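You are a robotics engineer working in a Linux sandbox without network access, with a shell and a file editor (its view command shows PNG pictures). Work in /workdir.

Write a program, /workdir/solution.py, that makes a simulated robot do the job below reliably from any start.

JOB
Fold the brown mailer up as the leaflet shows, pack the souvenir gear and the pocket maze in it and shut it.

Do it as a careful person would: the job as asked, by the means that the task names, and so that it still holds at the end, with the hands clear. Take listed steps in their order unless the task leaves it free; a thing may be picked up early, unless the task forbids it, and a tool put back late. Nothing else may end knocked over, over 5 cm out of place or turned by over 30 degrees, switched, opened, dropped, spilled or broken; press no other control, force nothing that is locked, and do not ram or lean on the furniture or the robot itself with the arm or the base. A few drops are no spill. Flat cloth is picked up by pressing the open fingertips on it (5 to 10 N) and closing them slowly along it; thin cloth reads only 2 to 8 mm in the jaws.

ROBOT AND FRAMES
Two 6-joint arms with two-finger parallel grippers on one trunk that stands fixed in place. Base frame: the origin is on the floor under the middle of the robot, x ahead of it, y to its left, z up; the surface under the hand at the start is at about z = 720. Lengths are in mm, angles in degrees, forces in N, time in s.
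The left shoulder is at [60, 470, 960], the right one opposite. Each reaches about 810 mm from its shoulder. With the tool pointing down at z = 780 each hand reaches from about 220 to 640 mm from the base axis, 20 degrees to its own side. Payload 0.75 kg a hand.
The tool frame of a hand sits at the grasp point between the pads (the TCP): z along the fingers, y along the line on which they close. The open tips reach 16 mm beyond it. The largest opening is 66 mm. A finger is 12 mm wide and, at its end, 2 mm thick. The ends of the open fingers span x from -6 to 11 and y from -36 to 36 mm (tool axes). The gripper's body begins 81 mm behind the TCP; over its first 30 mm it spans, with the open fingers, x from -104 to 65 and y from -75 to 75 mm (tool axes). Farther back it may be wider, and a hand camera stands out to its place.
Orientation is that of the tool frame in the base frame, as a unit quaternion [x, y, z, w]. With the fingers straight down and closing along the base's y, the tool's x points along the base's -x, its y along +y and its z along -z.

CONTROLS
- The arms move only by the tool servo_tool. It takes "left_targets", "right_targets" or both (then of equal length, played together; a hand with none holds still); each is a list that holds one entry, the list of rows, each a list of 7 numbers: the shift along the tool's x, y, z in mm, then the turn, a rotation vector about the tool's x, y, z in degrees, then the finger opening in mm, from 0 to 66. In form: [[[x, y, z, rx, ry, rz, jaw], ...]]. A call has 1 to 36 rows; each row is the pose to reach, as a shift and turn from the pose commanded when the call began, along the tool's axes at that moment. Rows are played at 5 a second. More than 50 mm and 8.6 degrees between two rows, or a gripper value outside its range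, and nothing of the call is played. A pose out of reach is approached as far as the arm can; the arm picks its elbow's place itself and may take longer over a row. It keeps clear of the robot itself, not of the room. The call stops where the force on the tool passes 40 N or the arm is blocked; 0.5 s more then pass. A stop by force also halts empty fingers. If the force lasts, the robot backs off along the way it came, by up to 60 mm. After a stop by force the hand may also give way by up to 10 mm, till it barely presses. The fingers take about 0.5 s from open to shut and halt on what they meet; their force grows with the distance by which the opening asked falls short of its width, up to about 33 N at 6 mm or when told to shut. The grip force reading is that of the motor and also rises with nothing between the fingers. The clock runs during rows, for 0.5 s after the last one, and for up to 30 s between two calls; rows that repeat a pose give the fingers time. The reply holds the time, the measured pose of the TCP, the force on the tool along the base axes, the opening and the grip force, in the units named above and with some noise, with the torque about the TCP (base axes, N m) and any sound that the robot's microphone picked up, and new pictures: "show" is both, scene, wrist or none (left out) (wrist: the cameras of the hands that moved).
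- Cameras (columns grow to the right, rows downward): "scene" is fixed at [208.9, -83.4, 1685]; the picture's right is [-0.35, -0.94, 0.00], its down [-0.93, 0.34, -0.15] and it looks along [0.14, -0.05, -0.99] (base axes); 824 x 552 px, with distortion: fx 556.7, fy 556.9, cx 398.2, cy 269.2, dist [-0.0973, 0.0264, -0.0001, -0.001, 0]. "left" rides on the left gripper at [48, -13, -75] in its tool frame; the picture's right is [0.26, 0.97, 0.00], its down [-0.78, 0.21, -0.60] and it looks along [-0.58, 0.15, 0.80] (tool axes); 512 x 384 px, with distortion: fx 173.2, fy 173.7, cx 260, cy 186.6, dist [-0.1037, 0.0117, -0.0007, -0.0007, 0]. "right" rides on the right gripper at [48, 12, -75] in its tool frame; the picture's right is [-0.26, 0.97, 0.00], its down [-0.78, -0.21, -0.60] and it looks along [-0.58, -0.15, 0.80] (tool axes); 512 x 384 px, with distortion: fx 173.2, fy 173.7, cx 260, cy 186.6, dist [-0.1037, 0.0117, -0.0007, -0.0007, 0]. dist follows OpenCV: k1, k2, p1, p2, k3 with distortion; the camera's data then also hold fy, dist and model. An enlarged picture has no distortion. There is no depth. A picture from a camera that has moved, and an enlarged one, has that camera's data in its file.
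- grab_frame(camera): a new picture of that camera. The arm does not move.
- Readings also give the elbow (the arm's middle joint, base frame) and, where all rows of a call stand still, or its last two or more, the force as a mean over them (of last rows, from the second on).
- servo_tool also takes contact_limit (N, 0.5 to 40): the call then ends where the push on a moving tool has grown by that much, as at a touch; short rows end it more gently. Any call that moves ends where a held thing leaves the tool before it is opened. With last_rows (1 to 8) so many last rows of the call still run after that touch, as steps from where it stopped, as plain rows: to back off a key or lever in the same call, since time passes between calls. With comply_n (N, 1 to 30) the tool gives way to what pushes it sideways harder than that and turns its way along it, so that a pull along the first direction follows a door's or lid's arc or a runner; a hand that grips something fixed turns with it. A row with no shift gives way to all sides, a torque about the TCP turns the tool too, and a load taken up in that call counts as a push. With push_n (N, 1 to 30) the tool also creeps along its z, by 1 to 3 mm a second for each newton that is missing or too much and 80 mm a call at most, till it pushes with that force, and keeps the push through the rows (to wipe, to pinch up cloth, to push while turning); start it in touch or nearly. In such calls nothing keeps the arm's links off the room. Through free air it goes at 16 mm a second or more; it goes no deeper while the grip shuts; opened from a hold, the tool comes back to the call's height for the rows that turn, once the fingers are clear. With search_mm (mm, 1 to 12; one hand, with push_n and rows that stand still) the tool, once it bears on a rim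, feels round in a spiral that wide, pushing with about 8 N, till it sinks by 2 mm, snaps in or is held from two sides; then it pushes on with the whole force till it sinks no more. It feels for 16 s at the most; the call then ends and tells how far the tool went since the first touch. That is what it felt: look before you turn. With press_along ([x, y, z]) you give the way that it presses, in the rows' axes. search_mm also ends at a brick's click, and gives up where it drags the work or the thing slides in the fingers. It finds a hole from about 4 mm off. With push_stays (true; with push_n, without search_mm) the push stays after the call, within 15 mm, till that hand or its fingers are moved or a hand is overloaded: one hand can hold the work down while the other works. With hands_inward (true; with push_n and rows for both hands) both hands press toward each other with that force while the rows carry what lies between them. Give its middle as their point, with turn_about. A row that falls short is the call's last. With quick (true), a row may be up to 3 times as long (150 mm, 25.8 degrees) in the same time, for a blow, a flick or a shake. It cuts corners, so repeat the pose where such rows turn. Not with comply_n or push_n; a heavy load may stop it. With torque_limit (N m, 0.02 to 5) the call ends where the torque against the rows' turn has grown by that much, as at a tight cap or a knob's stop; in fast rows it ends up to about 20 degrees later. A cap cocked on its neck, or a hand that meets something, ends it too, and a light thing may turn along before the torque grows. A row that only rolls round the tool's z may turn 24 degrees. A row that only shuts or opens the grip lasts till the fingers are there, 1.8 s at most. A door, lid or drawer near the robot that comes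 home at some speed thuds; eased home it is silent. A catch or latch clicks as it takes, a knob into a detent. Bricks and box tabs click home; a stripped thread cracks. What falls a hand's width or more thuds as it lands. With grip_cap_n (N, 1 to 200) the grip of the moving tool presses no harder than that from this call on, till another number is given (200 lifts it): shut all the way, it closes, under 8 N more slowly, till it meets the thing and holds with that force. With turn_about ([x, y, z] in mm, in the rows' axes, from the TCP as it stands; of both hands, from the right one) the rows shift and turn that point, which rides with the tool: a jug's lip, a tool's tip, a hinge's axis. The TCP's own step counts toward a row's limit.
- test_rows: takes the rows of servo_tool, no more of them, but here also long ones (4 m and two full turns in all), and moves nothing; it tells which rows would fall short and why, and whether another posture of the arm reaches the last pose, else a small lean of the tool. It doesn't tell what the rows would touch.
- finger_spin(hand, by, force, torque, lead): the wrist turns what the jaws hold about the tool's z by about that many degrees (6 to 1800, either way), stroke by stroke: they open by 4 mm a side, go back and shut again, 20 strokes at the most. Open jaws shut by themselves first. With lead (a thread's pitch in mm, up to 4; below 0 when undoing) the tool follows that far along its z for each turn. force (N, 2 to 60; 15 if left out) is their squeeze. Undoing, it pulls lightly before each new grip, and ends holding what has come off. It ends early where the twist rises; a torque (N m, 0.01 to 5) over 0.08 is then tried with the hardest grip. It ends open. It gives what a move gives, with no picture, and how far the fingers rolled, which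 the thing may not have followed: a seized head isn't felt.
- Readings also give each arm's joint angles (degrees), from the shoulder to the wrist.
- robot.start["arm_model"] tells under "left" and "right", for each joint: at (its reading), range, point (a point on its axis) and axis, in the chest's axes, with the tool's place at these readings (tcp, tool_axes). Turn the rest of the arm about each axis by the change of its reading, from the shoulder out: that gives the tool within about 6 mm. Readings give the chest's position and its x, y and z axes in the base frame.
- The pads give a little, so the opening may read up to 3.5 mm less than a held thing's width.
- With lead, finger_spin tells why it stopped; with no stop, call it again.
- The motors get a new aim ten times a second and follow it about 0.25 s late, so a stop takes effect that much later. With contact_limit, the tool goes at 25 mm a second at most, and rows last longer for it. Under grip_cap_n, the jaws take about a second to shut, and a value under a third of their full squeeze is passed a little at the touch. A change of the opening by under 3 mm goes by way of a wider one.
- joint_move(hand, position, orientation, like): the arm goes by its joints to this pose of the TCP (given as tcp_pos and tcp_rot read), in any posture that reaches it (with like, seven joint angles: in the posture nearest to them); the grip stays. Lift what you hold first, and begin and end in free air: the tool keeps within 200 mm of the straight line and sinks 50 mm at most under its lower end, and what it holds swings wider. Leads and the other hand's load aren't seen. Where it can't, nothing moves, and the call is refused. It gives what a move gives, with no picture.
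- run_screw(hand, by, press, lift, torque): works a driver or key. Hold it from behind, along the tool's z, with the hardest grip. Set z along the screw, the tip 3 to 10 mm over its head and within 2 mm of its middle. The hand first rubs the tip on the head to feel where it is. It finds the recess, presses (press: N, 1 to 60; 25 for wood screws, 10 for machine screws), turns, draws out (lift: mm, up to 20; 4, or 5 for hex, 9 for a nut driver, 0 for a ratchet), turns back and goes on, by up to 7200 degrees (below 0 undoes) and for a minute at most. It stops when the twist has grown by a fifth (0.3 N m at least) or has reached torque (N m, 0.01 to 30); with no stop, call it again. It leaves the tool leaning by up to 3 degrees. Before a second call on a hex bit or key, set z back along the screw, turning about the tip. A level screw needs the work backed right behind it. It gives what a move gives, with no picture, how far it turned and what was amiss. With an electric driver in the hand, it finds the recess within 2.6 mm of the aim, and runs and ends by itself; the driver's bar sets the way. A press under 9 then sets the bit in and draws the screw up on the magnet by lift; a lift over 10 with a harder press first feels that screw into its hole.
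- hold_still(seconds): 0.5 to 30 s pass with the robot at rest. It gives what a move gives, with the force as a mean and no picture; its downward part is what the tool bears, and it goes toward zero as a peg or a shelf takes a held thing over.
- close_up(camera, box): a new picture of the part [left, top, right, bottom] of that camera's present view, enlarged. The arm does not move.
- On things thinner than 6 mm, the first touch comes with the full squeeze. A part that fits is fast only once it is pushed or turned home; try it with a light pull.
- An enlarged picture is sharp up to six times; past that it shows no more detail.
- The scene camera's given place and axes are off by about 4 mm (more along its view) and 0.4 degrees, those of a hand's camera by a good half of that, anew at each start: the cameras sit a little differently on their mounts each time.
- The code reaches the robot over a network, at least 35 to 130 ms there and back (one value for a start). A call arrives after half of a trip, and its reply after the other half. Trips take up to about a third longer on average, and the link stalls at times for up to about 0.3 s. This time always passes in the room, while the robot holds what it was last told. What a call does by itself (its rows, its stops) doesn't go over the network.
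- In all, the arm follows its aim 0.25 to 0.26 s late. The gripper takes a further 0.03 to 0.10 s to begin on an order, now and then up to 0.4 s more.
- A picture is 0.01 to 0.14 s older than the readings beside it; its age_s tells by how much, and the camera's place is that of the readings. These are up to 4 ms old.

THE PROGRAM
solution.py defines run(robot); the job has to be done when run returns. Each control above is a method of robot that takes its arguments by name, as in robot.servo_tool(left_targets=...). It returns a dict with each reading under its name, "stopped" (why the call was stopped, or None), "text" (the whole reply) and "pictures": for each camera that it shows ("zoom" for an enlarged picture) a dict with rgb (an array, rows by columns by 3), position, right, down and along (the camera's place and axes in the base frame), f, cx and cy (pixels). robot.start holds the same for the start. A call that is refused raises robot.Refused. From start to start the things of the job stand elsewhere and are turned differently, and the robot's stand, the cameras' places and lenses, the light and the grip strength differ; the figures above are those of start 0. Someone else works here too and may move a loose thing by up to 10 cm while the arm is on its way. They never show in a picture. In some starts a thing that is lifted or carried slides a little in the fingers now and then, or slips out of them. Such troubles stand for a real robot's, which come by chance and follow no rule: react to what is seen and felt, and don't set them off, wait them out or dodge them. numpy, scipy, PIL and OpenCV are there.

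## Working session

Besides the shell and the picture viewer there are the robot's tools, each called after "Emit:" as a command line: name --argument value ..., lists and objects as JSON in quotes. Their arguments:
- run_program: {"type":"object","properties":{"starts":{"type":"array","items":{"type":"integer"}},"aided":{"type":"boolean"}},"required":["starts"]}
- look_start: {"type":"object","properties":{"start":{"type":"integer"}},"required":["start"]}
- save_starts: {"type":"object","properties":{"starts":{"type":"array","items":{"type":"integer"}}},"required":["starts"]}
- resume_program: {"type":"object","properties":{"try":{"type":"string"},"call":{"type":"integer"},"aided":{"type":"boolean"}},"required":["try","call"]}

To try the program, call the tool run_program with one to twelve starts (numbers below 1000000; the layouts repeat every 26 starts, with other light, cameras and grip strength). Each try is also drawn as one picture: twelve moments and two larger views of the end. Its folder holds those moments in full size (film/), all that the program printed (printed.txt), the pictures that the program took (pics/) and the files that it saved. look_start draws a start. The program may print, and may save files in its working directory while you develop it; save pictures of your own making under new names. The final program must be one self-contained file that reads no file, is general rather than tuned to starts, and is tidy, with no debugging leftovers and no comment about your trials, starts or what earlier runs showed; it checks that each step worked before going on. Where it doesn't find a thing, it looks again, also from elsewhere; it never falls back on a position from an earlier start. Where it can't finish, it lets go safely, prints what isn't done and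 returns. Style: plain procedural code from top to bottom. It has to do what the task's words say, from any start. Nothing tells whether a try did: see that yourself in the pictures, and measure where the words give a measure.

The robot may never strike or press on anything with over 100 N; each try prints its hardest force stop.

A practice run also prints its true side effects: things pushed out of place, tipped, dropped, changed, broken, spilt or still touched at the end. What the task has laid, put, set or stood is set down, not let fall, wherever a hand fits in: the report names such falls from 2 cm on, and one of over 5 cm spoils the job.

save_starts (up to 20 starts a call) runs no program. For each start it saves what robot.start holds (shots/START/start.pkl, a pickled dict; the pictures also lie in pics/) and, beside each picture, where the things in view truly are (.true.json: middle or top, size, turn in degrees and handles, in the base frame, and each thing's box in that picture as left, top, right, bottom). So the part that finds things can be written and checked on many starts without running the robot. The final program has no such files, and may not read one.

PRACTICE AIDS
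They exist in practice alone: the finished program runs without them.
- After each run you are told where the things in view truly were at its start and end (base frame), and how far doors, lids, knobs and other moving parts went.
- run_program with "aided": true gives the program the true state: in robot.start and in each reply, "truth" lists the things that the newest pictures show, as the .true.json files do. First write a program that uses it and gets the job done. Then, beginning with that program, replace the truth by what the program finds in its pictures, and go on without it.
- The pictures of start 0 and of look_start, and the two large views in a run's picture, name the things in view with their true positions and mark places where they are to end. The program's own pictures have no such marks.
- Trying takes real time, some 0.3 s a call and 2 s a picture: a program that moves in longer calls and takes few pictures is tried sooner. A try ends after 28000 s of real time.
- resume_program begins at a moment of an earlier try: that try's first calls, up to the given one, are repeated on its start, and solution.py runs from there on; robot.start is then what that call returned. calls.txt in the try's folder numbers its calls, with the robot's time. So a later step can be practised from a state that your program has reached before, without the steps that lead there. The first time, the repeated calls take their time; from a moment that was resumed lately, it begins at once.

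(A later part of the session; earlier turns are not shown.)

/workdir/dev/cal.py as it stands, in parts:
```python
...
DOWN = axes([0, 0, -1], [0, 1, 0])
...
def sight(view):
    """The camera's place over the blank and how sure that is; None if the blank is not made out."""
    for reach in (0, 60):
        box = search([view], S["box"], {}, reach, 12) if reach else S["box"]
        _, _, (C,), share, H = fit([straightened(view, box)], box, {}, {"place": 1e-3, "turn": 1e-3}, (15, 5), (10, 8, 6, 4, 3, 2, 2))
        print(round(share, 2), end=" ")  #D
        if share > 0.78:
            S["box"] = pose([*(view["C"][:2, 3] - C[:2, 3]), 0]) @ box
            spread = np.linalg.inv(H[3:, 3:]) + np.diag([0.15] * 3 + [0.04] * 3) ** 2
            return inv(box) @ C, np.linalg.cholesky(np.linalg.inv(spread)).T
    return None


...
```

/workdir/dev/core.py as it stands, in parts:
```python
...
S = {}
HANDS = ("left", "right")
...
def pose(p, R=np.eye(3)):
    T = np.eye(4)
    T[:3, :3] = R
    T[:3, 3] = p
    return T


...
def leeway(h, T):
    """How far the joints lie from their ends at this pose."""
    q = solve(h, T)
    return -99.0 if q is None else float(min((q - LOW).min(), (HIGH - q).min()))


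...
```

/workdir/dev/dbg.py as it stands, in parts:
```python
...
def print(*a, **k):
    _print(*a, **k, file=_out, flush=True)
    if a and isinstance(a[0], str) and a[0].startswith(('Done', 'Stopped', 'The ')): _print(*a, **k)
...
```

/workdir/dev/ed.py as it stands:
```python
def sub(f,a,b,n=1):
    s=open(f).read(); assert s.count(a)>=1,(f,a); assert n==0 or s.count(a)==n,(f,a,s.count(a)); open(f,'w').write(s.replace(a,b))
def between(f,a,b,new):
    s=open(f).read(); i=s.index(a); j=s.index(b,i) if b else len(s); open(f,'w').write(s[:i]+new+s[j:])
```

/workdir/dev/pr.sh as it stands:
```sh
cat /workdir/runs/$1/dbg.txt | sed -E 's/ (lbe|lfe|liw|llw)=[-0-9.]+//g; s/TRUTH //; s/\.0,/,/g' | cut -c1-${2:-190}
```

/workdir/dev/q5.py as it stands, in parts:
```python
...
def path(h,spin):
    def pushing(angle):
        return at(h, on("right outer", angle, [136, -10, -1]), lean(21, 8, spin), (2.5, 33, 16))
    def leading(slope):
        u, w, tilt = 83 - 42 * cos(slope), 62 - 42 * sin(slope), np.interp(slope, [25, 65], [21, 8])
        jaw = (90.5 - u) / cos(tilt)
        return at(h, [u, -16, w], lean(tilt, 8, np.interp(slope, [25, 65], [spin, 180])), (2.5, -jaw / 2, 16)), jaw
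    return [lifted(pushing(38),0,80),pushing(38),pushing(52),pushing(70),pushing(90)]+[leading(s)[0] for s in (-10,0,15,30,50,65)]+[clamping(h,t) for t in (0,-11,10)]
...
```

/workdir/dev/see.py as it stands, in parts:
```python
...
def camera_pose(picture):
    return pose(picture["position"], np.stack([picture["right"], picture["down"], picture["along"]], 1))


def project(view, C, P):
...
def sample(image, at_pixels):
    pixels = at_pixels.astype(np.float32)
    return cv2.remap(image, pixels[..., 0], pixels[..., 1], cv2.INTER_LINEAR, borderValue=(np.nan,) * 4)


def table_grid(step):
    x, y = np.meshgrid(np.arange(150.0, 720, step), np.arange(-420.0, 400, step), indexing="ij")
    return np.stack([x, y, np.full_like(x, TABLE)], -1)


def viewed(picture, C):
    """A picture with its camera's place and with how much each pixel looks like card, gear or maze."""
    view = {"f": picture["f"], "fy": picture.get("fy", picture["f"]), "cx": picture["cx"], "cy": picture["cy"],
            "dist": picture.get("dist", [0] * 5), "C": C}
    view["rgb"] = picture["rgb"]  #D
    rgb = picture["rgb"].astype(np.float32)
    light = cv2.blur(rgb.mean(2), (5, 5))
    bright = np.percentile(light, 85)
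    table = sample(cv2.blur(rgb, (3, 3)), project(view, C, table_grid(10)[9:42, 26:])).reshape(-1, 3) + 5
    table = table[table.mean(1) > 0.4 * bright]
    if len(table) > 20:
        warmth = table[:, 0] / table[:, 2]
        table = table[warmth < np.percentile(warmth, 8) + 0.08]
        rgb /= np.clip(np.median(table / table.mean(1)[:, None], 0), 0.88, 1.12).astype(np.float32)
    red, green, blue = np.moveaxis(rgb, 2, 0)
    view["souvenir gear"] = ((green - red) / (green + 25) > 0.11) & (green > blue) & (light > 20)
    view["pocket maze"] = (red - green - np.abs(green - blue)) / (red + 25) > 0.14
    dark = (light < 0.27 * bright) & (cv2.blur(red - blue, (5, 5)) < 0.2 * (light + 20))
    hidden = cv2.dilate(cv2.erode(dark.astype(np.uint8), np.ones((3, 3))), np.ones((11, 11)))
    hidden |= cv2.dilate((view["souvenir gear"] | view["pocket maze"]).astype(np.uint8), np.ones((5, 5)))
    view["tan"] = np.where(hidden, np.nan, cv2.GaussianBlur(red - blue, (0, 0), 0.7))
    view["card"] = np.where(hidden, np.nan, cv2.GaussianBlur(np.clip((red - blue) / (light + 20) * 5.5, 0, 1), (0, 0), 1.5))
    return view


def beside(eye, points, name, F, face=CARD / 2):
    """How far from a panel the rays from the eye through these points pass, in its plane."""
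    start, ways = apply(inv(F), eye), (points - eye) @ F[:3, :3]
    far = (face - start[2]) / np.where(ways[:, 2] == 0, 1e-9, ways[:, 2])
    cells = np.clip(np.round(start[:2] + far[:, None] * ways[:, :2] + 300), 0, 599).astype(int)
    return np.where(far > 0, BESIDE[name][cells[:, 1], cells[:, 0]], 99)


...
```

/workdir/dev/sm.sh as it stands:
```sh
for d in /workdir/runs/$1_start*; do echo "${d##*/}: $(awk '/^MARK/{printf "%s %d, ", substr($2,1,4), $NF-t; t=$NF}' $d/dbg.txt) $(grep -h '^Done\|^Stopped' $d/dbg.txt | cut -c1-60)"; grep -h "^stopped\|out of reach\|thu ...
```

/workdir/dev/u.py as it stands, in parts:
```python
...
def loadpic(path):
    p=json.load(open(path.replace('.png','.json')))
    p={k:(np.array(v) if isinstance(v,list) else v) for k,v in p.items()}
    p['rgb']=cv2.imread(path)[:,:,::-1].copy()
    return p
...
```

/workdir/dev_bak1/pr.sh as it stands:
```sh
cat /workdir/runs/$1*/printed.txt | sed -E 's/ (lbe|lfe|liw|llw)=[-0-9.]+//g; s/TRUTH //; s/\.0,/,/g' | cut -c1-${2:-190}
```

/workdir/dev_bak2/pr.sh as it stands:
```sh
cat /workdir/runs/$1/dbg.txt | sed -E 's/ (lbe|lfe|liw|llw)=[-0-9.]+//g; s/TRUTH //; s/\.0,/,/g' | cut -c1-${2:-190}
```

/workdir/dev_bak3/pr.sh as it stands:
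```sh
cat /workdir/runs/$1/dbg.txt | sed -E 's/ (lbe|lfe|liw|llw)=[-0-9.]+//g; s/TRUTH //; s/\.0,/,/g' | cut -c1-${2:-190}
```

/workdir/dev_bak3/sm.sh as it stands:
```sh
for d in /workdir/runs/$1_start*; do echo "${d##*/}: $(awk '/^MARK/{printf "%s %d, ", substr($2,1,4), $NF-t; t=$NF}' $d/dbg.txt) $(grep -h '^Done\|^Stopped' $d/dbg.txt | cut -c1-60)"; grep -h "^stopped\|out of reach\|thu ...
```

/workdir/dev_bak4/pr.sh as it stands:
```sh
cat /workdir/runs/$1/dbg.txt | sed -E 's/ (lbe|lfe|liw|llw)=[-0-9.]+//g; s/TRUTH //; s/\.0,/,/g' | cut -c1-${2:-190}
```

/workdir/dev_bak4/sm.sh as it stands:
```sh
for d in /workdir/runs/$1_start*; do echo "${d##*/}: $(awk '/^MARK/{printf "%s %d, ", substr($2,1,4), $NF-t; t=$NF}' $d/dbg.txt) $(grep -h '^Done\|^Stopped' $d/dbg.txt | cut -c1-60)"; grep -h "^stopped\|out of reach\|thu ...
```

View /workdir/pics/a.png

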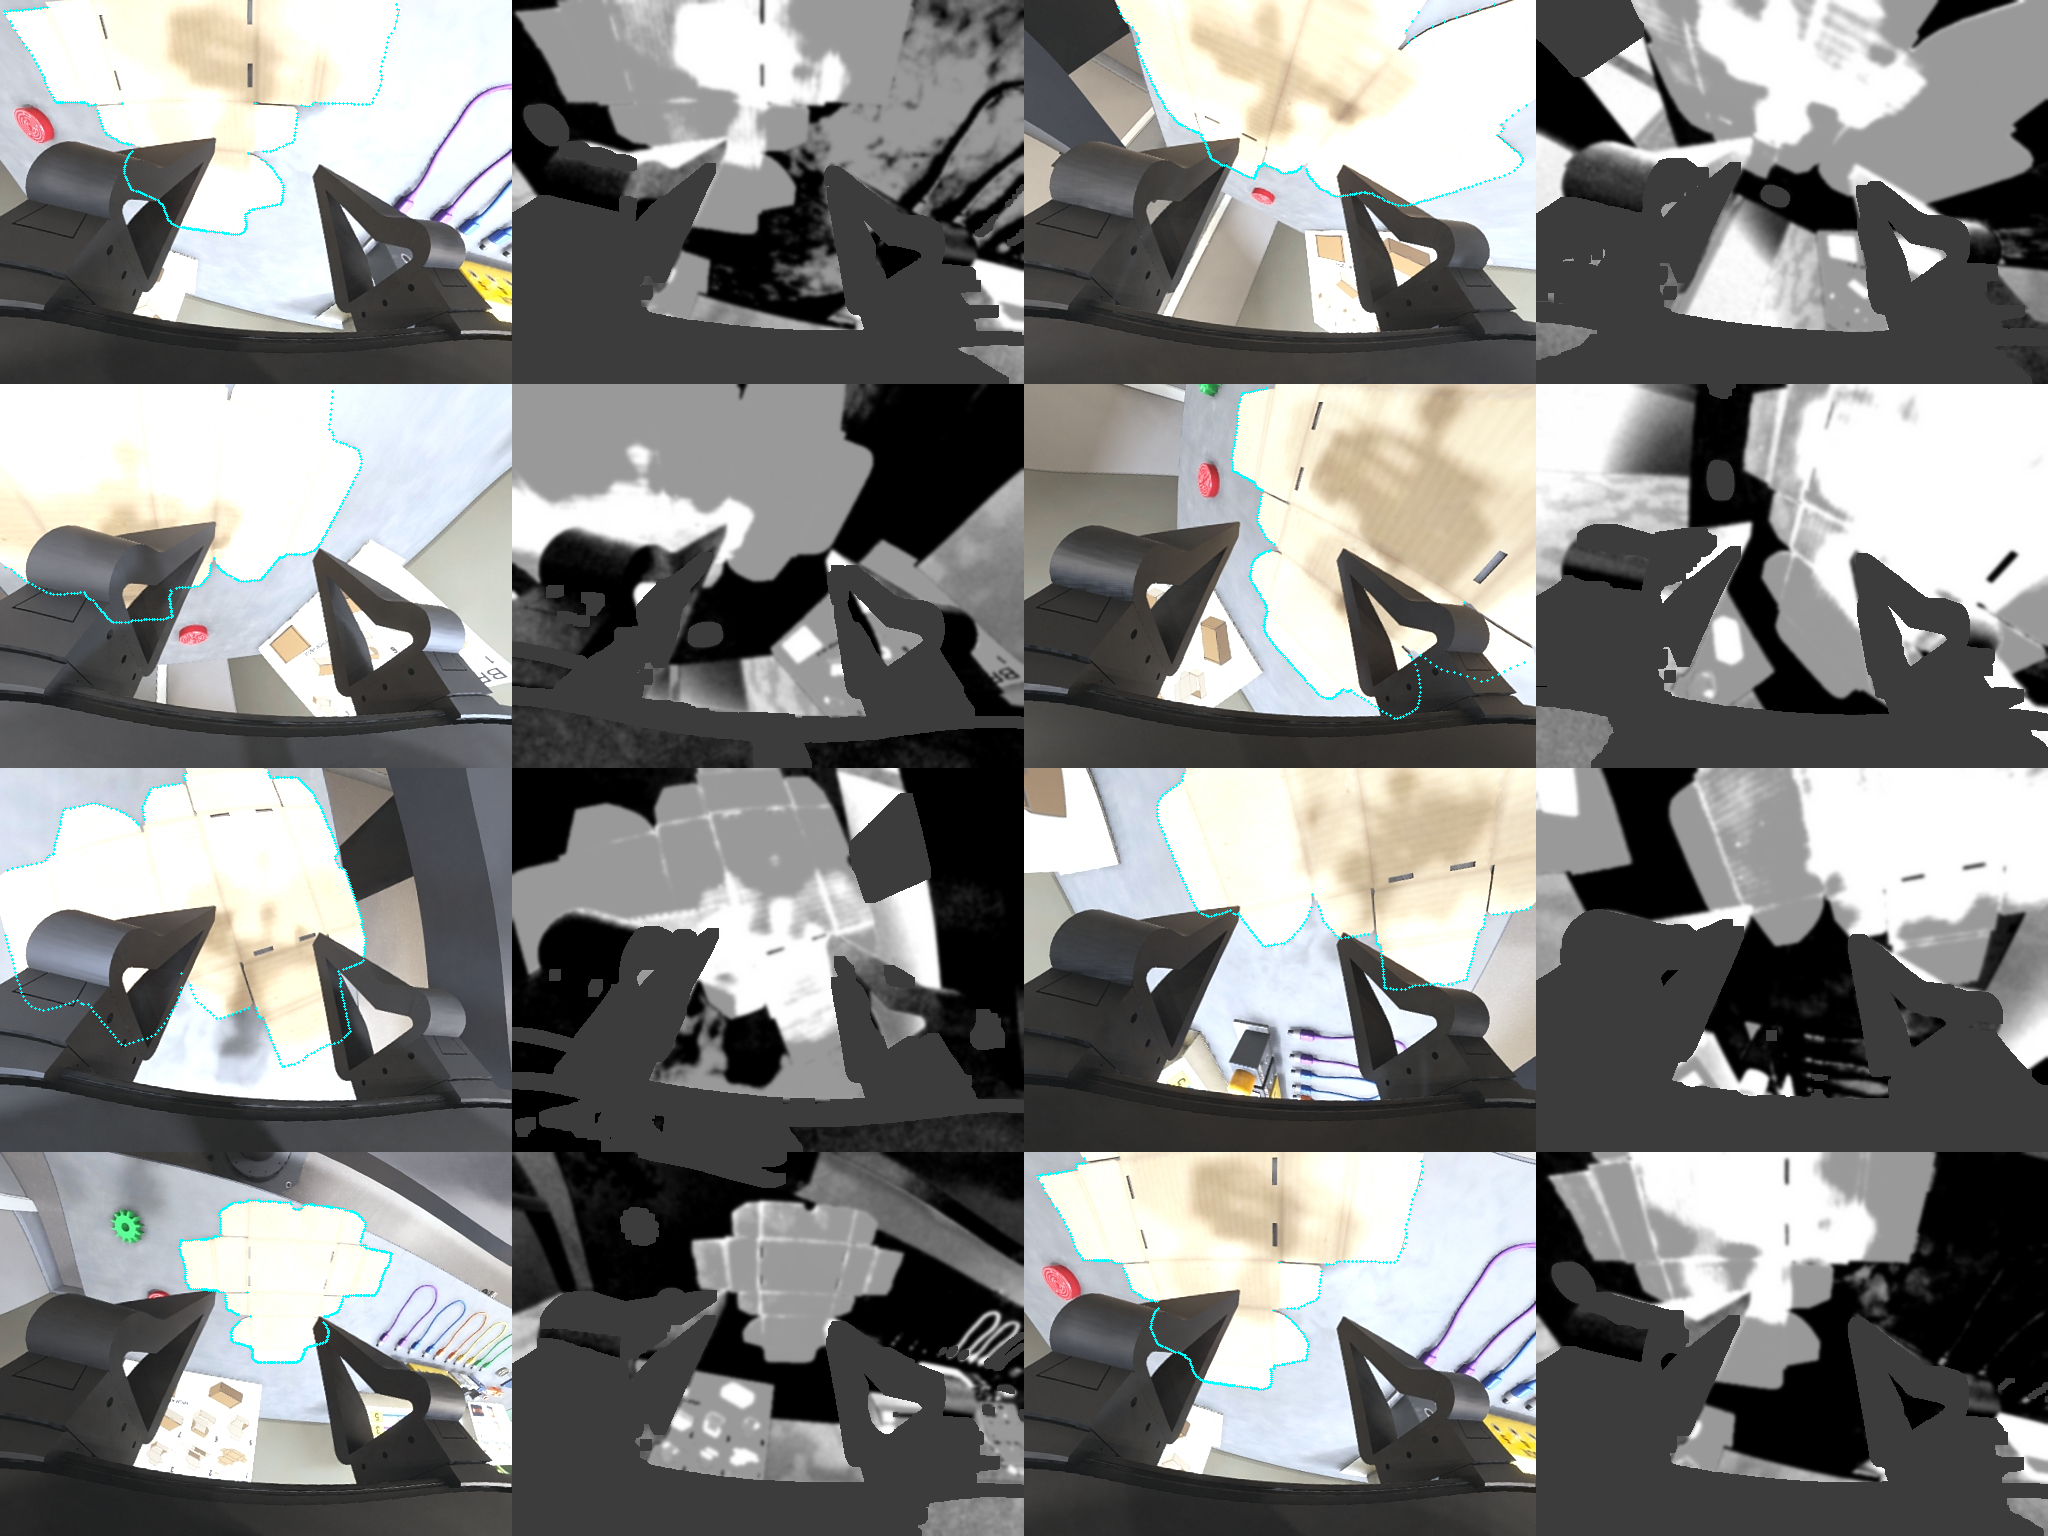

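```bash
cd /workdir/dev; cp -r ../dev ../dev_bak5; python - <<'E'
from ed import *
between('see.py','def viewed(picture, C):','def beside(','''def viewed(picture, C):
    """A picture with its camera's place and with how much each pixel looks like card, gear or maze."""
    view = {"f": picture["f"], "fy": picture.get("fy", picture["f"]), "cx": picture["cx"], "cy": picture["cy"],
            "dist": picture.get("dist", [0] * 5), "C": C}
    view["rgb"] = picture["rgb"]  #D
    rgb = picture["rgb"].astype(np.float32)
    light = cv2.blur(rgb.mean(2), (5, 5))
    bright, glare, balance = np.percentile(light, 85), np.zeros_like(light), np.ones(3)
    table = sample(cv2.blur(rgb, (3, 3)), project(view, C, table_grid(10)[9:42, 26:])).reshape(-1, 3)
    table = table[(table.mean(1) + 5 > 0.4 * bright) & (table.max(1) < 250)] + 5
    if len(table) > 20:
        warmth = table[:, 0] / table[:, 2]
        table = table[warmth < np.percentile(warmth, 8) + 0.08]
        balance = np.clip(np.median(table / table.mean(1)[:, None], 0), 0.88, 1.12)
    view["level"] = np.percentile(table, 75) if len(table) else -1  #D
    if len(table) <= 20 or np.percentile(table, 75) > 200:
        # Overexposed: the card's colour is lost where it is clipped, but it is still lighter than the table.
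        glare = np.clip((rgb[..., 0] - 240) / 13, 0, 1)
    white = cv2.erode(((rgb.min(2) > 249) & (glare > 0)).astype(np.uint8), np.ones((9, 9)))
    red, green, blue = np.moveaxis(rgb / balance.astype(np.float32), 2, 0)
    view["souvenir gear"] = ((green - red) / (green + 25) > 0.11) & (green > blue) & (light > 20)
    view["pocket maze"] = (red - green - np.abs(green - blue)) / (red + 25) > 0.14
    tan = red - blue + glare * np.maximum(30 - red + blue, 0)
    dark = (light < 0.27 * bright) & (cv2.blur(tan, (5, 5)) < 0.2 * (light + 20))
    hidden = cv2.dilate(cv2.erode(dark.astype(np.uint8), np.ones((3, 3))), np.ones((11, 11)))
    hidden |= cv2.dilate((view["souvenir gear"] | view["pocket maze"]).astype(np.uint8), np.ones((5, 5)))
    view["tan"] = np.where(hidden | white, np.nan, cv2.GaussianBlur(tan, (0, 0), 0.7))
    view["card"] = np.where(hidden, np.nan, cv2.GaussianBlur(np.clip(tan / (light + 20) * 5.5, 0, 1), (0, 0), 1.5))
    return view


''')
sub('cal.py','share > 0.78','share > 0.72')
E
cat ed.py; cat > s3.py <<'E'
from ov import *
S.update(offset={h:np.zeros(6) for h in HANDS})
for p in ((320, 60, 1000),(280, 160, 980), (400, -20, 960),(380,20,960),(360,0,960),(400,60,960)): print(p, leeway('left',pose(p,DOWN)))
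for run in sorted(glob.glob('/workdir/runs/07[34]_*')):
    fs=[f for f in sorted(glob.glob(f'{run}/pics/*.png')) if 'scene' not in f]
    out=[]
    for h in HANDS:
        L=[]
        for f in [f for f in fs if h in f][::4]:
            p=loadpic(f); L.append(viewed(p,camera_pose(p))['level'])
        out.append('%s %s'%(h,np.percentile(L,[0,25,50,75,100]).round()))
    print(os.path.basename(run),*out)
E
python s3.py
```

```text
def sub(f,a,b,n=1):
    s=open(f).read(); assert s.count(a)>=1,(f,a); assert n==0 or s.count(a)==n,(f,a,s.count(a)); open(f,'w').write(s.replace(a,b))
def between(f,a,b,new):
    s=open(f).read(); i=s.index(a); j=s.index(b,i) if b else len(s); open(f,'w').write(s[:i]+new+s[j:])
(320, 60, 1000) 31.68397256314661
(280, 160, 980) 45.076864140019765
(400, -20, 960) -99.0
(380, 20, 960) 23.345394916159755
(360, 0, 960) 21.0895652952358
(400, 60, 960) 29.81075509522477Traceback (most recent call last):
  File "/workdir/dev/s3.py", line 10, in <module>
    p=loadpic(f); L.append(viewed(p,camera_pose(p))['level'])
                           ~~~~~~~~~~~~~~~~~~~~~~~~^^^^^^^^^
KeyError: 'level'
```

```bash
cd /workdir; sh dev/sm.sh 074; sh dev/pr.sh 074_start2 170 | awk '/MARK raised/{p=1} /MARK packed/{p=0} p' | head -70
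```

```text
074_start11: laid 211, cent 105, prie 100, wall 95, ears 127, rais 102, end 382,  Stopped: the right wall's tabs are not in their slots. Not d
074_start13: laid 199, cent 102, prie 94, wall 94, ears 124, rais 100, clos 160, clos 78, pack 105, wing 168, end 155,  Stopped: the lid could not be bent. Not done: shut the maile
      TEXT 643 ["left hand : row 1 (row 1: the arm would meet the robot's body; short by 10.0 mm and 2.0 degrees)"]
      stopped: 643 a row fell short
      TEXT 660 ["left hand : row 1 (row 1: the arm would meet the robot's body; short by 8.0 mm and 1.0 degrees)"]
      stopped: 660 a row fell short
      TEXT 677 ["left hand : row 2 (row 2: the arm would meet the robot's body; short by 4.0 mm and 0.0 degrees)"]
      stopped: 677 a row fell short
074_start19: end 166,  
074_start2: laid 179, cent 110, prie 95, wall 96, ears 125, rais 101, clos 168, clos 79, pack 107, wing 170, end 162,  Stopped: the lid could not be bent. Not done: shut the maile
      stopped: 409 stopped in row 17 (right hand): the held thing left the tool; the commanded pose is now the measured one
      TEXT 625 ["left hand : row 1 (row 1: the arm would meet the robot's body; short by 12.0 mm and 2.0 degrees)"]
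      stopped: 625 a row fell short
      TEXT 643 ["left hand : row 1 (row 1: the arm would meet the robot's body; short by 11.0 mm and 2.0 degrees)"]
      stopped: 643 a row fell short
      TEXT 659 ["left hand : row 3 (row 3: the arm would meet the robot's body; short by 23.0 mm and 0.0 degrees)"]
      stopped: 659 a row fell short
074_start20: laid 171, cent 106, prie 95, wall 92, ears 126, rais 100, end 408,  Stopped: the right wall's tabs are not in their slots. Not d
      stopped: 529 stopped in row 1 (right hand): the held thing left the tool; the commanded pose is now the measured one
MARK raised call 346 t 708.3
  fit right 0.79 0.90 0.69 [376.5  33.5] -90.2 moved [-0.   0.4] b=74.0
survey [375, 31, 722.0] -91.0 0 bw=73.9 fw=89.9 low=43.8 rfe=85.9 riw=16.6 row=47.1
  probe right outer 35 11 0.44
  fit right 0.89 0.92 [376.4  33.6] -90.3 moved [-0.  -0.2] b=73.9 ro=48.5
survey [375, 31, 722.0] -91.0 0 bw=73.9 fw=89.9 low=43.8 rfe=85.9 riw=16.6 row=47.0
top [375, 31, 724.0] -91.0 3 bw=90.6 fw=92.6 low=41.0 l=2.6 rbe=86.2 riw=16.6 rlw=4.6 row=43.7
 r tip [ 67.3  53.2 102.4] err [ 1.3  0.1 -1.5] rot [ 0.1  0.  -0.1] F [-5.1 11.6 -4.9] w 0.1 19.0
detour right [1, 20] 20
swept [375, 30, 722.0] -91.0 0 fw=90.1 low=41.0 rbe=89.7 rfe=89.7 riw=53.0 row=90.2 rwt=69.5
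 r tip [ 98.9 -30.5  45.4] err [-2.3 -1.9  0.1] rot [-0.   0.7 -0.1] F [-3.   3.4  7.9] w 65.8 0.7
detour right [11, 16] 16
  fit right 0.70 0.90 0.56 [376.3  32.8] -90.7 moved [ 0.8 -0.1] b=83.0
survey [375, 30, 722.0] -91.0 0 bw=82.5 fw=90.0 low=41.0 rbe=80.5 rfe=86.4 riw=53.8 row=51.3 rwt=49.0
  probe right outer 35 9 0.02
  fit right 0.91 0.74 [376.4  33.1] -90.7 moved [-0.3  0.1] b=82.9 ro=50.5
survey [375, 30, 722.0] -91.0 0 bw=82.5 fw=90.0 low=41.0 riw=53.8 rwt=49.0
  fit right 0.71 0.89 0.52 [376.4  33.1] -90.8 moved [0.  0.1] b=83.0
survey [375, 30, 722.0] -91.0 0 bw=82.5 fw=90.1 low=41.0 riw=53.8 rwt=49.0
  probe right outer 35 9 0.02
  fit right 0.91 0.77 [376.5  33.1] -90.7 moved [-0.   0.1] b=82.8 ro=50.4
survey [375, 30, 722.0] -91.0 0 bw=82.5 fw=90.0 low=41.0 riw=53.8 rwt=49.0
  fit left 0.93 [374.6  34.4] -91.3 moved [-1.3 -1.9] f=82.1 b=81.8
survey [374, 32, 721.0] -91.0 0 bw=81.4 fw=83.5 low=41.0 rfe=82.3 riw=53.8 rwt=49.0
pinched j2.1 g24.3 F[0.1 0.  5.7] [373, 32, 721.0] -91.0 0 bw=81.0 fw=81.0 low=41.0 rbe=79.5 rfe=82.3 riw=53.8
  fit right 0.62 0.93 0.61 [373.7  35.3] -90.6 moved [-0.8 -0.9] b=81.0
survey [372, 32, 722.0] -91.0 0 bw=80.9 fw=90.3 low=41.0 rbe=79.5 rfe=86.5 riw=53.8 rwt=49.0
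  probe right outer 35 8 0.03
  fit right 0.90 0.77 [374.   35.5] -90.6 moved [-0.3  0.3] b=81.0 ro=49.6
survey [372, 32, 722.0] -91.0 0 bw=80.9 fw=90.4 low=41.0 rfe=86.6 riw=53.8 rwt=49.0
top [373, 32, 723.0] -91.0 2 bw=90.7 fw=92.6 low=40.4 l=3.0 rbe=86.7 riw=53.8 rlw=5.2 row=48.5 rwt=49.0
 r tip [ 67.1  53.6 101.6] err [ 1.1  0.6 -2.3] rot [0.1 0.2 0. ] F [-5.5 11.2 -5.5] w 0.0 19.0
detour right [7, 17, 25] 25
upright [373, 31, 722.0] -91.0 0 bw=80.7 fw=90.7 low=40.4 rbe=89.7 rfe=89.7 riw=53.8 row=90.2 rwt=49.0
 r tip [61.8 -6.1 59.1] err [ 1.4 -1.8 -2.2] rot [-0.2  0.   0.3] F [ 9.9 -5.9  2. ] w 66.0 0.1
stopped: 409 stopped in row 17 (right hand): the held thing left the tool; the commanded pose is now the measured one
other hand l tip [-48.3 -49.9  37.2] err [-0.8  1.3 -2. ] rot [-0.7  0.1  0.3] F [-2.2 -0.7 16.1] w 2.1 23.5
led [374, 32, 722.0] -91.0 0 bw=81.1 fw=90.8 low=40.4 rbe=89.1 rfe=89.4 riw=85.4 row=88.4 rwt=70.5
 r tip [ 78.6 -19.8  20.5] err [ 0.7 -3.8 -1.7] rot [-0.2 -0.5  0.7] F [ 9.7 -5.7  3. ] w 24.9 1.1
squeezed [374, 32, 721.0] -91.0 0 bw=81.5 fw=90.3 low=40.4 rbe=89.6 rfe=89.6 riw=110.3 row=90.0 rwt=69.7
 r tip [ 86.  -17.3  11.9] err [ 0.  -1.3  0.9] rot [ 0.1 -0.4  0.1] F [-0.2 -0.  11.9] w 8.5 16.1
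rocked [374, 31, 722.0] -91.0 0 bw=81.9 fw=89.2 low=40.4 rbe=89.9 rfe=89.9 riw=105.1 row=90.4 rwt=75.1
 r tip [ 86.9 -17.3  10.8] err [ 0.9 -1.3 -0.2] rot [-0.1  0.3 -0.6] F [11.4 -4.3  8.4] w 9.5 15.2
squeezed [374, 31, 722.0] -91.0 0 bw=82.0 fw=89.1 low=40.4 rbe=90.0 rfe=89.9 riw=105.1 row=90.4 rwt=75.1
 r tip [ 87.  -17.3  10.8] err [ 1.  -1.3 -0.2] rot [-0.1  0.1 -0.7] F [12.  -3.5  8.8] w 9.4 24.0
TEXT 421 ['heard: click, click']
rocked [374, 31, 722.0] -91.0 0 bw=82.4 fw=88.6 low=40.4 rbe=90.0 rfe=89.9 riw=100.4 row=90.4 rwt=80.0
 r tip [ 87.4 -17.3   8.7] err [ 1.4 -1.3 -2.3] rot [-0.4  1.8 -0.9] F [13.1 -4.3 10.7] w 9.4 24.5
  fit right 0.85 0.64 0.56 [376.2  33.8] -90.8 moved [1.7 2.2] b=82.9
survey [374, 30, 721.0] -91.0 0 bw=82.4 fw=89.4 low=40.4 rbe=89.4 rfe=89.5 riw=100.4 row=89.6 rwt=78.8
  probe right outer 35 195 0.06
press r tip [ 84.7 -28.6  62. ] err [ 0.7 -3.6 -1. ] rot [-0.2  1.2  0.2] F [ 5.8 -3.  30.7] w 0.0 19.1
pressed [374, 30, 721.0] -91.0 0 fw=89.5 low=40.4 rbe=91.2 rfe=90.3 riw=98.9 row=90.5 rwt=80.3
  fit right 0.81 0.66 0.57 [376.9  33.7] -90.9 moved [0.  0.7] b=83.2
survey [374, 30, 721.0] -91.0 0 bw=82.7 fw=89.7 low=40.4 rbe=91.0 rfe=89.5 riw=98.7 row=89.6 rwt=80.5
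  probe right outer 35 170 0.07
 None None None 
MARK closed call 436 t 876.4
  fit right 0.87 [374.8  32.2] -91.2 moved [ 1.6 -2.1] f=86.9 b=83.3
survey [372, 28, 721.0] -91.0 0 bw=82.7 fw=89.7 low=40.3 rbe=89.4 rfe=89.5 riw=98.7 row=89.6 rwt=80.5
pinched j2.1 g23.9 F[ 3.5 -2.   4.2] [367, 28, 723.0] -92.0 2 bw=82.7 fw=89.6 low=40.3 rbe=89.4 rfe=89.5 riw=98.7 row=89.6 rwt=80.5
  fit left 0.73 0.71 0.88 [366.7  33.5] -92.9 moved [-1.1 -8.1] b=82.5
survey [367, 28, 721.0] -92.0 0 bw=82.7 fw=90.0 low=40.3 rbe=89.4 rfe=89.5 riw=98.7 row=89.6 rwt=80.5
  probe left outer 35 0 
  fit left 0.74 0.90 [367.3  30.8] -92.6 moved [2.6 0.7] b=82.5 lo=40.7
survey [367, 28, 721.0] -92.0 0 bw=82.7 fw=90.1 rbe=89.4 rfe=89.5 riw=98.7 row=89.6 rwt=80.5
detour left [10, 12] 12
swept [367, 28, 721.0] -92.0 0 fw=90.6 low=90.3 lwt=88.1 rbe=89.4 rfe=89.5 riw=98.7 row=89.6 rwt=80.5
 l tip [-98.9 -29.2  44.8] err [ 2.2 -0.5 -0.5] rot [-0.3 -0.3  0.4] F [-1.9 -2.3  8.7] w 65.9 0.1
squeezed [368, 28, 721.0] -92.0 0 bw=84.2 fw=90.6 low=89.9 lwt=71.5 rbe=89.4 rfe=89.5 riw=98.7 row=89.6 rwt=80.5
```

```bash
cd /workdir; sh dev/pr.sh 074_start11 170 | awk '/MARK raised/{p=1} p' | grep -v "^  fit\|probe\|^survey\|detour" | head -50; echo; sh dev/pr.sh 074_start20 170 | awk '/MARK raised/{p=1} p' | grep -v "^  fit\|probe\|^survey\|detour" | head -36
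```

```text
MARK raised call 360 t 742.2
top [381, 30, 724.0] -93.0 2 bw=90.5 fw=92.4 low=44.0 l=2.2 rbe=86.1 riw=16.2 rlw=5.1 row=44.5
 r tip [ 66.9  53.8 102.9] err [ 0.9  0.8 -1. ] rot [ 0.1  0.  -0.1] F [-5.4 10.3 -5.9] w 0.2 17.1
swept [382, 30, 721.0] -93.0 0 bw=81.4 fw=90.0 low=43.9 rbe=89.7 rfe=89.7 riw=44.8 row=90.2 rwt=72.9
 r tip [ 98.5 -28.2  47.1] err [-2.7  0.5  1.8] rot [ 0.2  0.6 -0.2] F [-5.3  2.1  7.6] w 65.9 0.5
pinched j1.9 g22.1 F[-2.2 -2.5  4.6] [381, 31, 721.0] -94.0 0 bw=81.5 fw=81.0 low=43.8 rbe=81.1 rfe=83.7 riw=49.5
top [382, 29, 723.0] -95.0 2 bw=90.7 fw=92.6 low=43.5 l=3.1 rbe=86.8 riw=49.4 rlw=4.6 row=49.2 rwt=50.7
 r tip [ 67.5  54.6 102.1] err [ 1.5  1.5 -1.8] rot [-0.  -0.3 -0.3] F [-5.1 10.9 -5.3] w 0.2 17.5
upright [383, 28, 722.0] -94.0 0 bw=81.2 fw=90.7 low=43.5 rbe=88.9 rfe=89.3 riw=77.6 row=87.4
 r tip [63.8 -4.  58.8] err [ 3.3  0.3 -2.5] rot [-0.  -0.7  0.1] F [14.7 -7.   4.6] w 66.2 1.0
led [382, 28, 723.0] -95.0 1 bw=82.3 fw=92.2 low=43.5 rbe=103.8 rfe=89.0 riw=118.9 row=78.5 rwt=-5.4
 r tip [71.4 -8.7 35. ] err [-6.5  7.3 12.8] rot [ 0.6  2.5 -2.8] F [ 3.7 -0.1  9.5] w 52.1 19.9
squeezed [382, 28, 721.0] -95.0 0 bw=85.8 fw=90.8 low=43.5 rbe=113.8 rfe=89.0 riw=110.9 row=82.3 rwt=4.4
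 r tip [70.1 -7.  32.8] err [-15.9   9.   21.8] rot [ 2.   3.7 -1.4] F [-3.3  3.2 13.3] w 52.5 11.7
rocked [381, 27, 721.0] -95.0 0 bw=88.9 fw=90.5 low=43.2 rbe=117.5 rfe=89.2 riw=114.5 row=85.5 rwt=2.6
 r tip [71.1 -7.5 31.2] err [-14.9   8.5  20.2] rot [ 2.3  3.8 -1.5] F [-1.5  2.  15.4] w 51.6 12.6
squeezed [381, 26, 721.0] -95.0 0 bw=89.2 fw=90.5 low=43.2 rbe=113.8 rfe=89.2 riw=117.2 row=85.2
 r tip [72.1 -7.6 30.8] err [-13.9   8.4  19.8] rot [ 2.2  3.5 -1.6] F [-2.8  3.5 16.2] w 51.0 20.6
rocked [375, 22, 722.0] -98.0 0 bw=89.7 fw=91.0 low=43.2 rbe=90.2 rfe=90.2 riw=135.1 row=90.5 rwt=24.1
 r tip [ 87.8 -16.    5.1] err [ 1.8  0.  -5.9] rot [ 0.1  0.  -0.9] F [ 4.8 -0.7  3.4] w 26.6 22.1
squeezed [375, 22, 722.0] -98.0 0 bw=89.7 fw=91.0 low=43.2 rbe=90.2 rfe=90.2 riw=135.1 row=90.5 rwt=24.2
 r tip [ 87.8 -15.8   5.1] err [ 1.8  0.2 -5.9] rot [ 0.1  0.  -1. ] F [ 4.7 -0.1  3.9] w 26.5 22.2
rocked [379, 25, 722.0] -96.0 0 bw=89.8 fw=91.1 low=43.2 rbe=90.0 rfe=90.0 riw=120.3 row=90.5 rwt=59.2
 r tip [93.2 -8.6  5.1] err [ 7.2  7.4 -5.9] rot [ 0.  -0.6 -1.8] F [17.7 -1.9 10.8] w 13.1 22.3
pinched j2.3 g22.2 F[-0.9  0.1  6.2] [384, 29, 722.0] -95.0 0 bw=80.8 fw=81.6 low=43.1 rbe=81.1 rfe=83.7 riw=77.7
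top [384, 28, 724.0] -95.0 2 bw=90.6 fw=92.6 low=42.9 rbe=86.7 riw=77.7 rlw=4.6 row=49.4 rwt=17.5
 r tip [ 67.5  53.  102.7] err [ 1.5 -0.  -1.2] rot [-0.1  0.   0.1] F [-6.2 10.7 -4.5] w 0.0 15.8
upright [384, 27, 722.0] -95.0 0 bw=81.1 fw=90.4 low=42.9 rbe=89.4 rfe=89.5 riw=77.7 row=89.5 rwt=17.5
 r tip [61.7 -4.4 60. ] err [ 1.3 -0.1 -1.3] rot [ 0.1 -0.2 -0.2] F [10.5 -4.9  2.4] w 65.6 0.1
led [386, 29, 722.0] -94.0 0 bw=80.9 fw=90.4 low=42.9 rbe=89.3 rfe=89.4 riw=115.7 row=89.2 rwt=39.8
 r tip [ 76.1 -16.9  22.4] err [-1.8 -0.9  0.3] rot [0.1 0.2 0.2] F [ 7.9 -4.7  2.8] w 28.4 0.2
squeezed [386, 29, 722.0] -95.0 0 bw=81.1 fw=90.4 low=42.9 rbe=89.9 rfe=89.9 riw=120.0 row=90.4 rwt=59.5
 r tip [ 83.7 -16.4  10.5] err [-2.3 -0.4 -0.5] rot [ 0.2 -0.   0.4] F [0.6 0.1 4.8] w 8.6 15.1
rocked [386, 28, 722.0] -95.0 1 bw=81.1 fw=90.4 low=42.9 rbe=90.0 rfe=89.9 riw=118.9 row=90.4 rwt=60.7
 r tip [ 85.1 -17.1   9.7] err [-0.9 -1.1 -1.3] rot [-0.2  0.5 -0.7] F [10.3 -4.6  7.3] w 9.5 14.3
squeezed [386, 28, 722.0] -95.0 1 bw=81.1 fw=90.3 low=42.9 rbe=90.0 rfe=89.9 riw=118.9 row=90.4 rwt=60.7
 r tip [ 85.1 -17.    9.7] err [-0.9 -1.  -1.3] rot [-0.2  0.4 -0.6] F [ 7.1 -3.3  8.4] w 9.5 21.6
rocked [386, 28, 723.0] -95.0 1 bw=81.1 fw=89.9 low=42.9 rbe=90.0 rfe=90.0 riw=118.0 row=90.4 rwt=61.7
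 r tip [ 86.2 -16.3   8.4] err [ 0.2 -0.3 -2.6] rot [-0.5  0.4 -0.9] F [13.6 -4.7  9. ] w 10.5 21.6
squeezed [386, 28, 723.0] -95.0 1 bw=81.1 fw=89.8 low=42.9 rbe=90.0 rfe=90.0 riw=117.8 row=90.4 rwt=61.8
 r tip [ 86.1 -15.9   8.6] err [ 0.1  0.1 -2.4] rot [-0.3  0.3 -0.6] F [12.2 -3.8  8.6] w 10.6 21.9
rocked [386, 27, 723.0] -95.0 1 bw=81.1 fw=88.9 low=42.9 rbe=90.0 rfe=90.0 riw=117.8 row=90.4 rwt=61.9
 r tip [ 87.8 -14.9   6.9] err [ 1.8  1.1 -4.1] rot [-0.7  0.3 -0.8] F [16.6 -4.6 11.7] w 12.0 22.0
pinched j1.8 g22.1 F[-0.5  0.8  8.8] [385, 27, 722.0] -96.0 0 bw=79.6 fw=82.0 low=42.9 rbe=81.1 rfe=83.7 riw=77.8
top [385, 26, 723.0] -96.0 2 bw=90.9 fw=92.1 low=42.6 l=2.3 rbe=86.9 riw=77.8 rlw=5.1 row=49.5 rwt=25.1
 r tip [ 67.5  54.7 102.4] err [ 1.5  1.6 -1.5] rot [-0.   0.1 -0. ] F [-3.3  8.6 -5. ] w 0.1 17.7
upright [386, 25, 722.0] -96.0 0 bw=81.1 fw=90.6 low=42.6 rbe=89.9 rfe=89.8 riw=77.8 row=90.3 rwt=25.1
 r tip [61.6 -4.7 60.2] err [ 1.1 -0.3 -1.1] rot [ 0.  -0.2 -0.3] F [10.2 -6.2  1.6] w 65.9 1.1
led [388, 27, 722.0] -95.0 0 bw=81.0 fw=90.5 low=42.6 rbe=89.3 rfe=89.4 riw=112.9 row=89.2 rwt=44.8
 r tip [ 77.1 -16.5  22.5] err [-0.8 -0.5  0.3] rot [ 0.1 -0.1  0.4] F [ 7.2 -4.1  2.5] w 25.3 0.1

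MARK raised call 344 t 691.7
top [376, 40, 724.0] -92.0 2 bw=90.7 fw=92.6 low=42.9 l=2.5 rbe=86.3 riw=15.2 rlw=4.6 row=43.8
 r tip [ 67.4  53.6 104.4] err [1.4 0.6 0.5] rot [-0.2 -0.2 -0.3] F [-4.6  9.1 -5.7] w 0.0 24.6
swept [376, 40, 721.0] -92.0 0 bw=81.3 fw=90.3 low=42.9 rbe=89.7 rfe=89.7 riw=52.1 row=90.3 rwt=72.2
 r tip [ 99.9 -27.6  45.4] err [-1.2  1.1  0.2] rot [ 0.3  0.6 -0.2] F [-5.   4.1  9.1] w 65.7 0.3
pinched j1.8 g32.3 F[1.3 0.9 7.4] [379, 41, 722.0] -92.0 0 bw=80.8 fw=81.6 low=42.9 rbe=80.7 rfe=82.4 riw=47.4
top [379, 40, 724.0] -92.0 3 bw=90.5 fw=92.6 low=42.1 l=2.4 rbe=86.6 riw=47.3 rlw=5.2 row=48.8 rwt=50.2
 r tip [ 67.4  54.2 104.1] err [1.4 1.1 0.2] rot [-0.2 -0.2 -0.1] F [-5.   9.7 -5.8] w 0.0 25.1
upright [380, 39, 721.0] -92.0 0 bw=80.9 fw=90.2 low=42.1 rbe=88.7 rfe=89.2 riw=71.6 row=86.7 rwt=5.2
 r tip [64.2 -2.7 59. ] err [ 3.8  1.6 -2.2] rot [-0.  -0.7 -0.1] F [13.6 -7.5  4.9] w 65.9 0.2
led [378, 39, 722.0] -92.0 0 bw=82.9 fw=90.8 low=42.1 rbe=105.3 rfe=88.7 riw=126.3 row=77.8 rwt=-13.9
 r tip [73.4 -6.4 34. ] err [-4.5  9.6 11.8] rot [ 0.5  2.1 -2.9] F [ 5.7 -1.5  9.5] w 50.4 29.3
squeezed [378, 39, 721.0] -92.0 0 bw=87.1 fw=90.6 low=41.8 rbe=118.5 rfe=88.9 riw=113.9 row=82.1
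 r tip [71.  -5.5 31.7] err [-15.   10.5  20.7] rot [ 2.   3.5 -1.5] F [-1.5  1.  14. ] w 51.3 13.7
rocked [377, 37, 721.0] -93.0 0 bw=91.6 fw=90.2 low=41.5 rbe=125.9 rfe=89.2 riw=116.4 rlw=-2.2 row=86.2
 r tip [71.4 -7.1 30. ] err [-14.6   8.9  19. ] rot [ 1.9  3.8 -1.6] F [-1.2  2.2 14.3] w 50.4 14.0
squeezed [377, 37, 721.0] -93.0 0 bw=91.6 fw=90.2 low=41.5 rbe=122.1 rfe=89.2 riw=118.1 row=85.7
 r tip [72.6 -6.9 29.6] err [-13.4   9.1  18.6] rot [ 2.   3.4 -1.6] F [-0.8  0.7 15.5] w 50.3 24.2
rocked [372, 34, 721.0] -94.0 0 bw=91.8 fw=90.8 low=41.5 rbe=89.3 rfe=89.2 riw=128.8 row=86.0 rwt=3.3
 r tip [81.9 -9.  11.1] err [-4.1  7.   0.1] rot [ 1.1  1.4 -2.2] F [-8.7  7.3  5.9] w 43.6 21.3
squeezed [372, 33, 721.0] -94.0 0 bw=91.8 fw=90.9 low=41.5 rbe=89.3 rfe=89.3 riw=130.6 row=86.4
 r tip [82.2 -9.2 10.6] err [-3.8  6.8 -0.4] rot [ 1.2  1.3 -2.3] F [-8.2  7.9  5.5] w 42.7 30.3
rocked [368, 29, 726.0] -93.0 3 bw=89.4 fw=91.8 low=41.5 rbe=89.4 rfe=89.4 riw=136.9 rlw=12.7 row=88.7 rwt=-3.0
 r tip [ 84.9 -10.3  12.7] err [-1.1  5.7  1.7] rot [ 0.2  1.6 -1.3] F [ 6.4 -0.  13.6] w 38.5 31.7
The step broke off: the mailer was not made out
pinched j1.8 g32.5 F[2.9 1.9 7.1] [379, 23, 722.0] -93.0 0 bw=81.1 fw=81.7 low=41.2 rbe=80.7 rfe=82.4 row=39.8
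top [379, 22, 723.0] -93.0 1 bw=91.5 fw=91.6 low=40.8 l=3.0 rbe=86.9 riw=59.7 rlw=4.2 row=39.8 rwt=-5.6
 r tip [ 67.9  54.3 103.4] err [ 1.9  1.3 -0.5] rot [-0.1 -0.  -0.2] F [-4.6  8.9 -4.2] w 0.1 24.6
upright [379, 21, 722.0] -93.0 0 bw=81.0 fw=90.2 low=40.8 rbe=89.4 rfe=89.5 riw=60.2 row=89.5 rwt=-2.6
 r tip [61.8 -3.5 58.9] err [ 1.3  0.8 -2.4] rot [-0.  -0.2 -0.3] F [ 9.2 -5.3  1.6] w 66.1 0.0
led [378, 21, 722.0] -94.0 0 bw=80.9 fw=90.8 low=40.8 rbe=87.7 rfe=89.0 riw=94.7 row=82.6 rwt=-54.0
 r tip [ 78.8 -13.3  24.1] err [0.9 2.7 2. ] rot [ 0.  -0.  -0.7] F [10.3 -5.   6.3] w 29.4 17.0
squeezed [378, 21, 721.0] -94.0 0 bw=80.8 fw=90.5 low=40.8 rbe=88.2 rfe=89.1 riw=121.9 row=84.6 rwt=-75.9
 r tip [ 82.1 -12.3  19.3] err [-3.9  3.7  8.3] rot [ 0.4  0.8 -1.1] F [ 5.1 -3.1 12. ] w 29.0 15.4
rocked [378, 21, 721.0] -94.0 0 bw=80.8 fw=90.5 low=40.8 rbe=89.1 rfe=89.4 riw=140.7 row=88.3 rwt=-91.4
 r tip [ 83.9 -11.8  16. ] err [-2.1  4.2  5. ] rot [ 0.6  0.7 -1.1] F [ 9.2 -4.  15.9] w 28.7 14.7
```

```bash
cd /workdir/dev; sed -i 's/(400, -20, 960)/(380, 20, 960)/' cal.py; sed -i "s/or 'view\[\"rgb\"\]' in l/or l.lstrip().startswith('view[')/" ov.py; python s3.py
```

```text
(320, 60, 1000) 31.68397256314661
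(280, 160, 980) 45.076864140019765
(400, -20, 960) -99.0
(380, 20, 960) 23.345394916159755
(360, 0, 960) 21.0895652952358
(400, 60, 960) 29.81075509522477
073_start0 left [158. 172. 179. 185. 204.] right [176. 181. 186. 196. 203.]
073_start10 left [182. 201. 205. 216. 223.] right [178. 193. 207. 215. 222.]
073_start11 left [142. 154. 157. 163. 189.] right [172. 184. 189. 195. 203.]
073_start13 left [130. 141. 146. 156. 182.] right [134. 170. 180. 183. 190.]
073_start14 left [149. 161. 166. 175. 193.] right [180. 189. 196. 201. 211.]
073_start17 left [190. 193. 197. 203. 222.] right [152. 164. 171. 186. 206.]
073_start18 left [169. 176. 179. 189. 207.] right [181. 189. 197. 204. 227.]
073_start2 left [149. 162. 167. 180. 197.] right [ 88. 134. 135. 143. 153.]
073_start3 left [153. 169. 179. 186. 202.] right [167. 169. 178. 186. 198.]
073_start4 left [131. 142. 145. 151. 176.] right [114. 165. 175. 187. 200.]
073_start5 left [159. 184. 189. 201. 216.] right [179. 185. 192. 216. 223.]
073_start8 left [131. 151. 153. 157. 173.] right [108. 162. 166. 172. 186.]
074_start11 left [142. 160. 166. 171. 189.] right [116. 164. 187. 195. 234.]
074_start13 left [122. 136. 148. 151. 163.] right [116. 166. 171. 182. 190.]
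074_start19 left [203. 215. 222. 227. 232.] right [169. 181. 192. 203. 218.]
074_start2 left [151. 157. 165. 174. 206.] right [ 94. 130. 135. 142. 150.]
074_start20 left [151. 167. 177. 178. 207.] right [122. 153. 179. 186. 200.]
```

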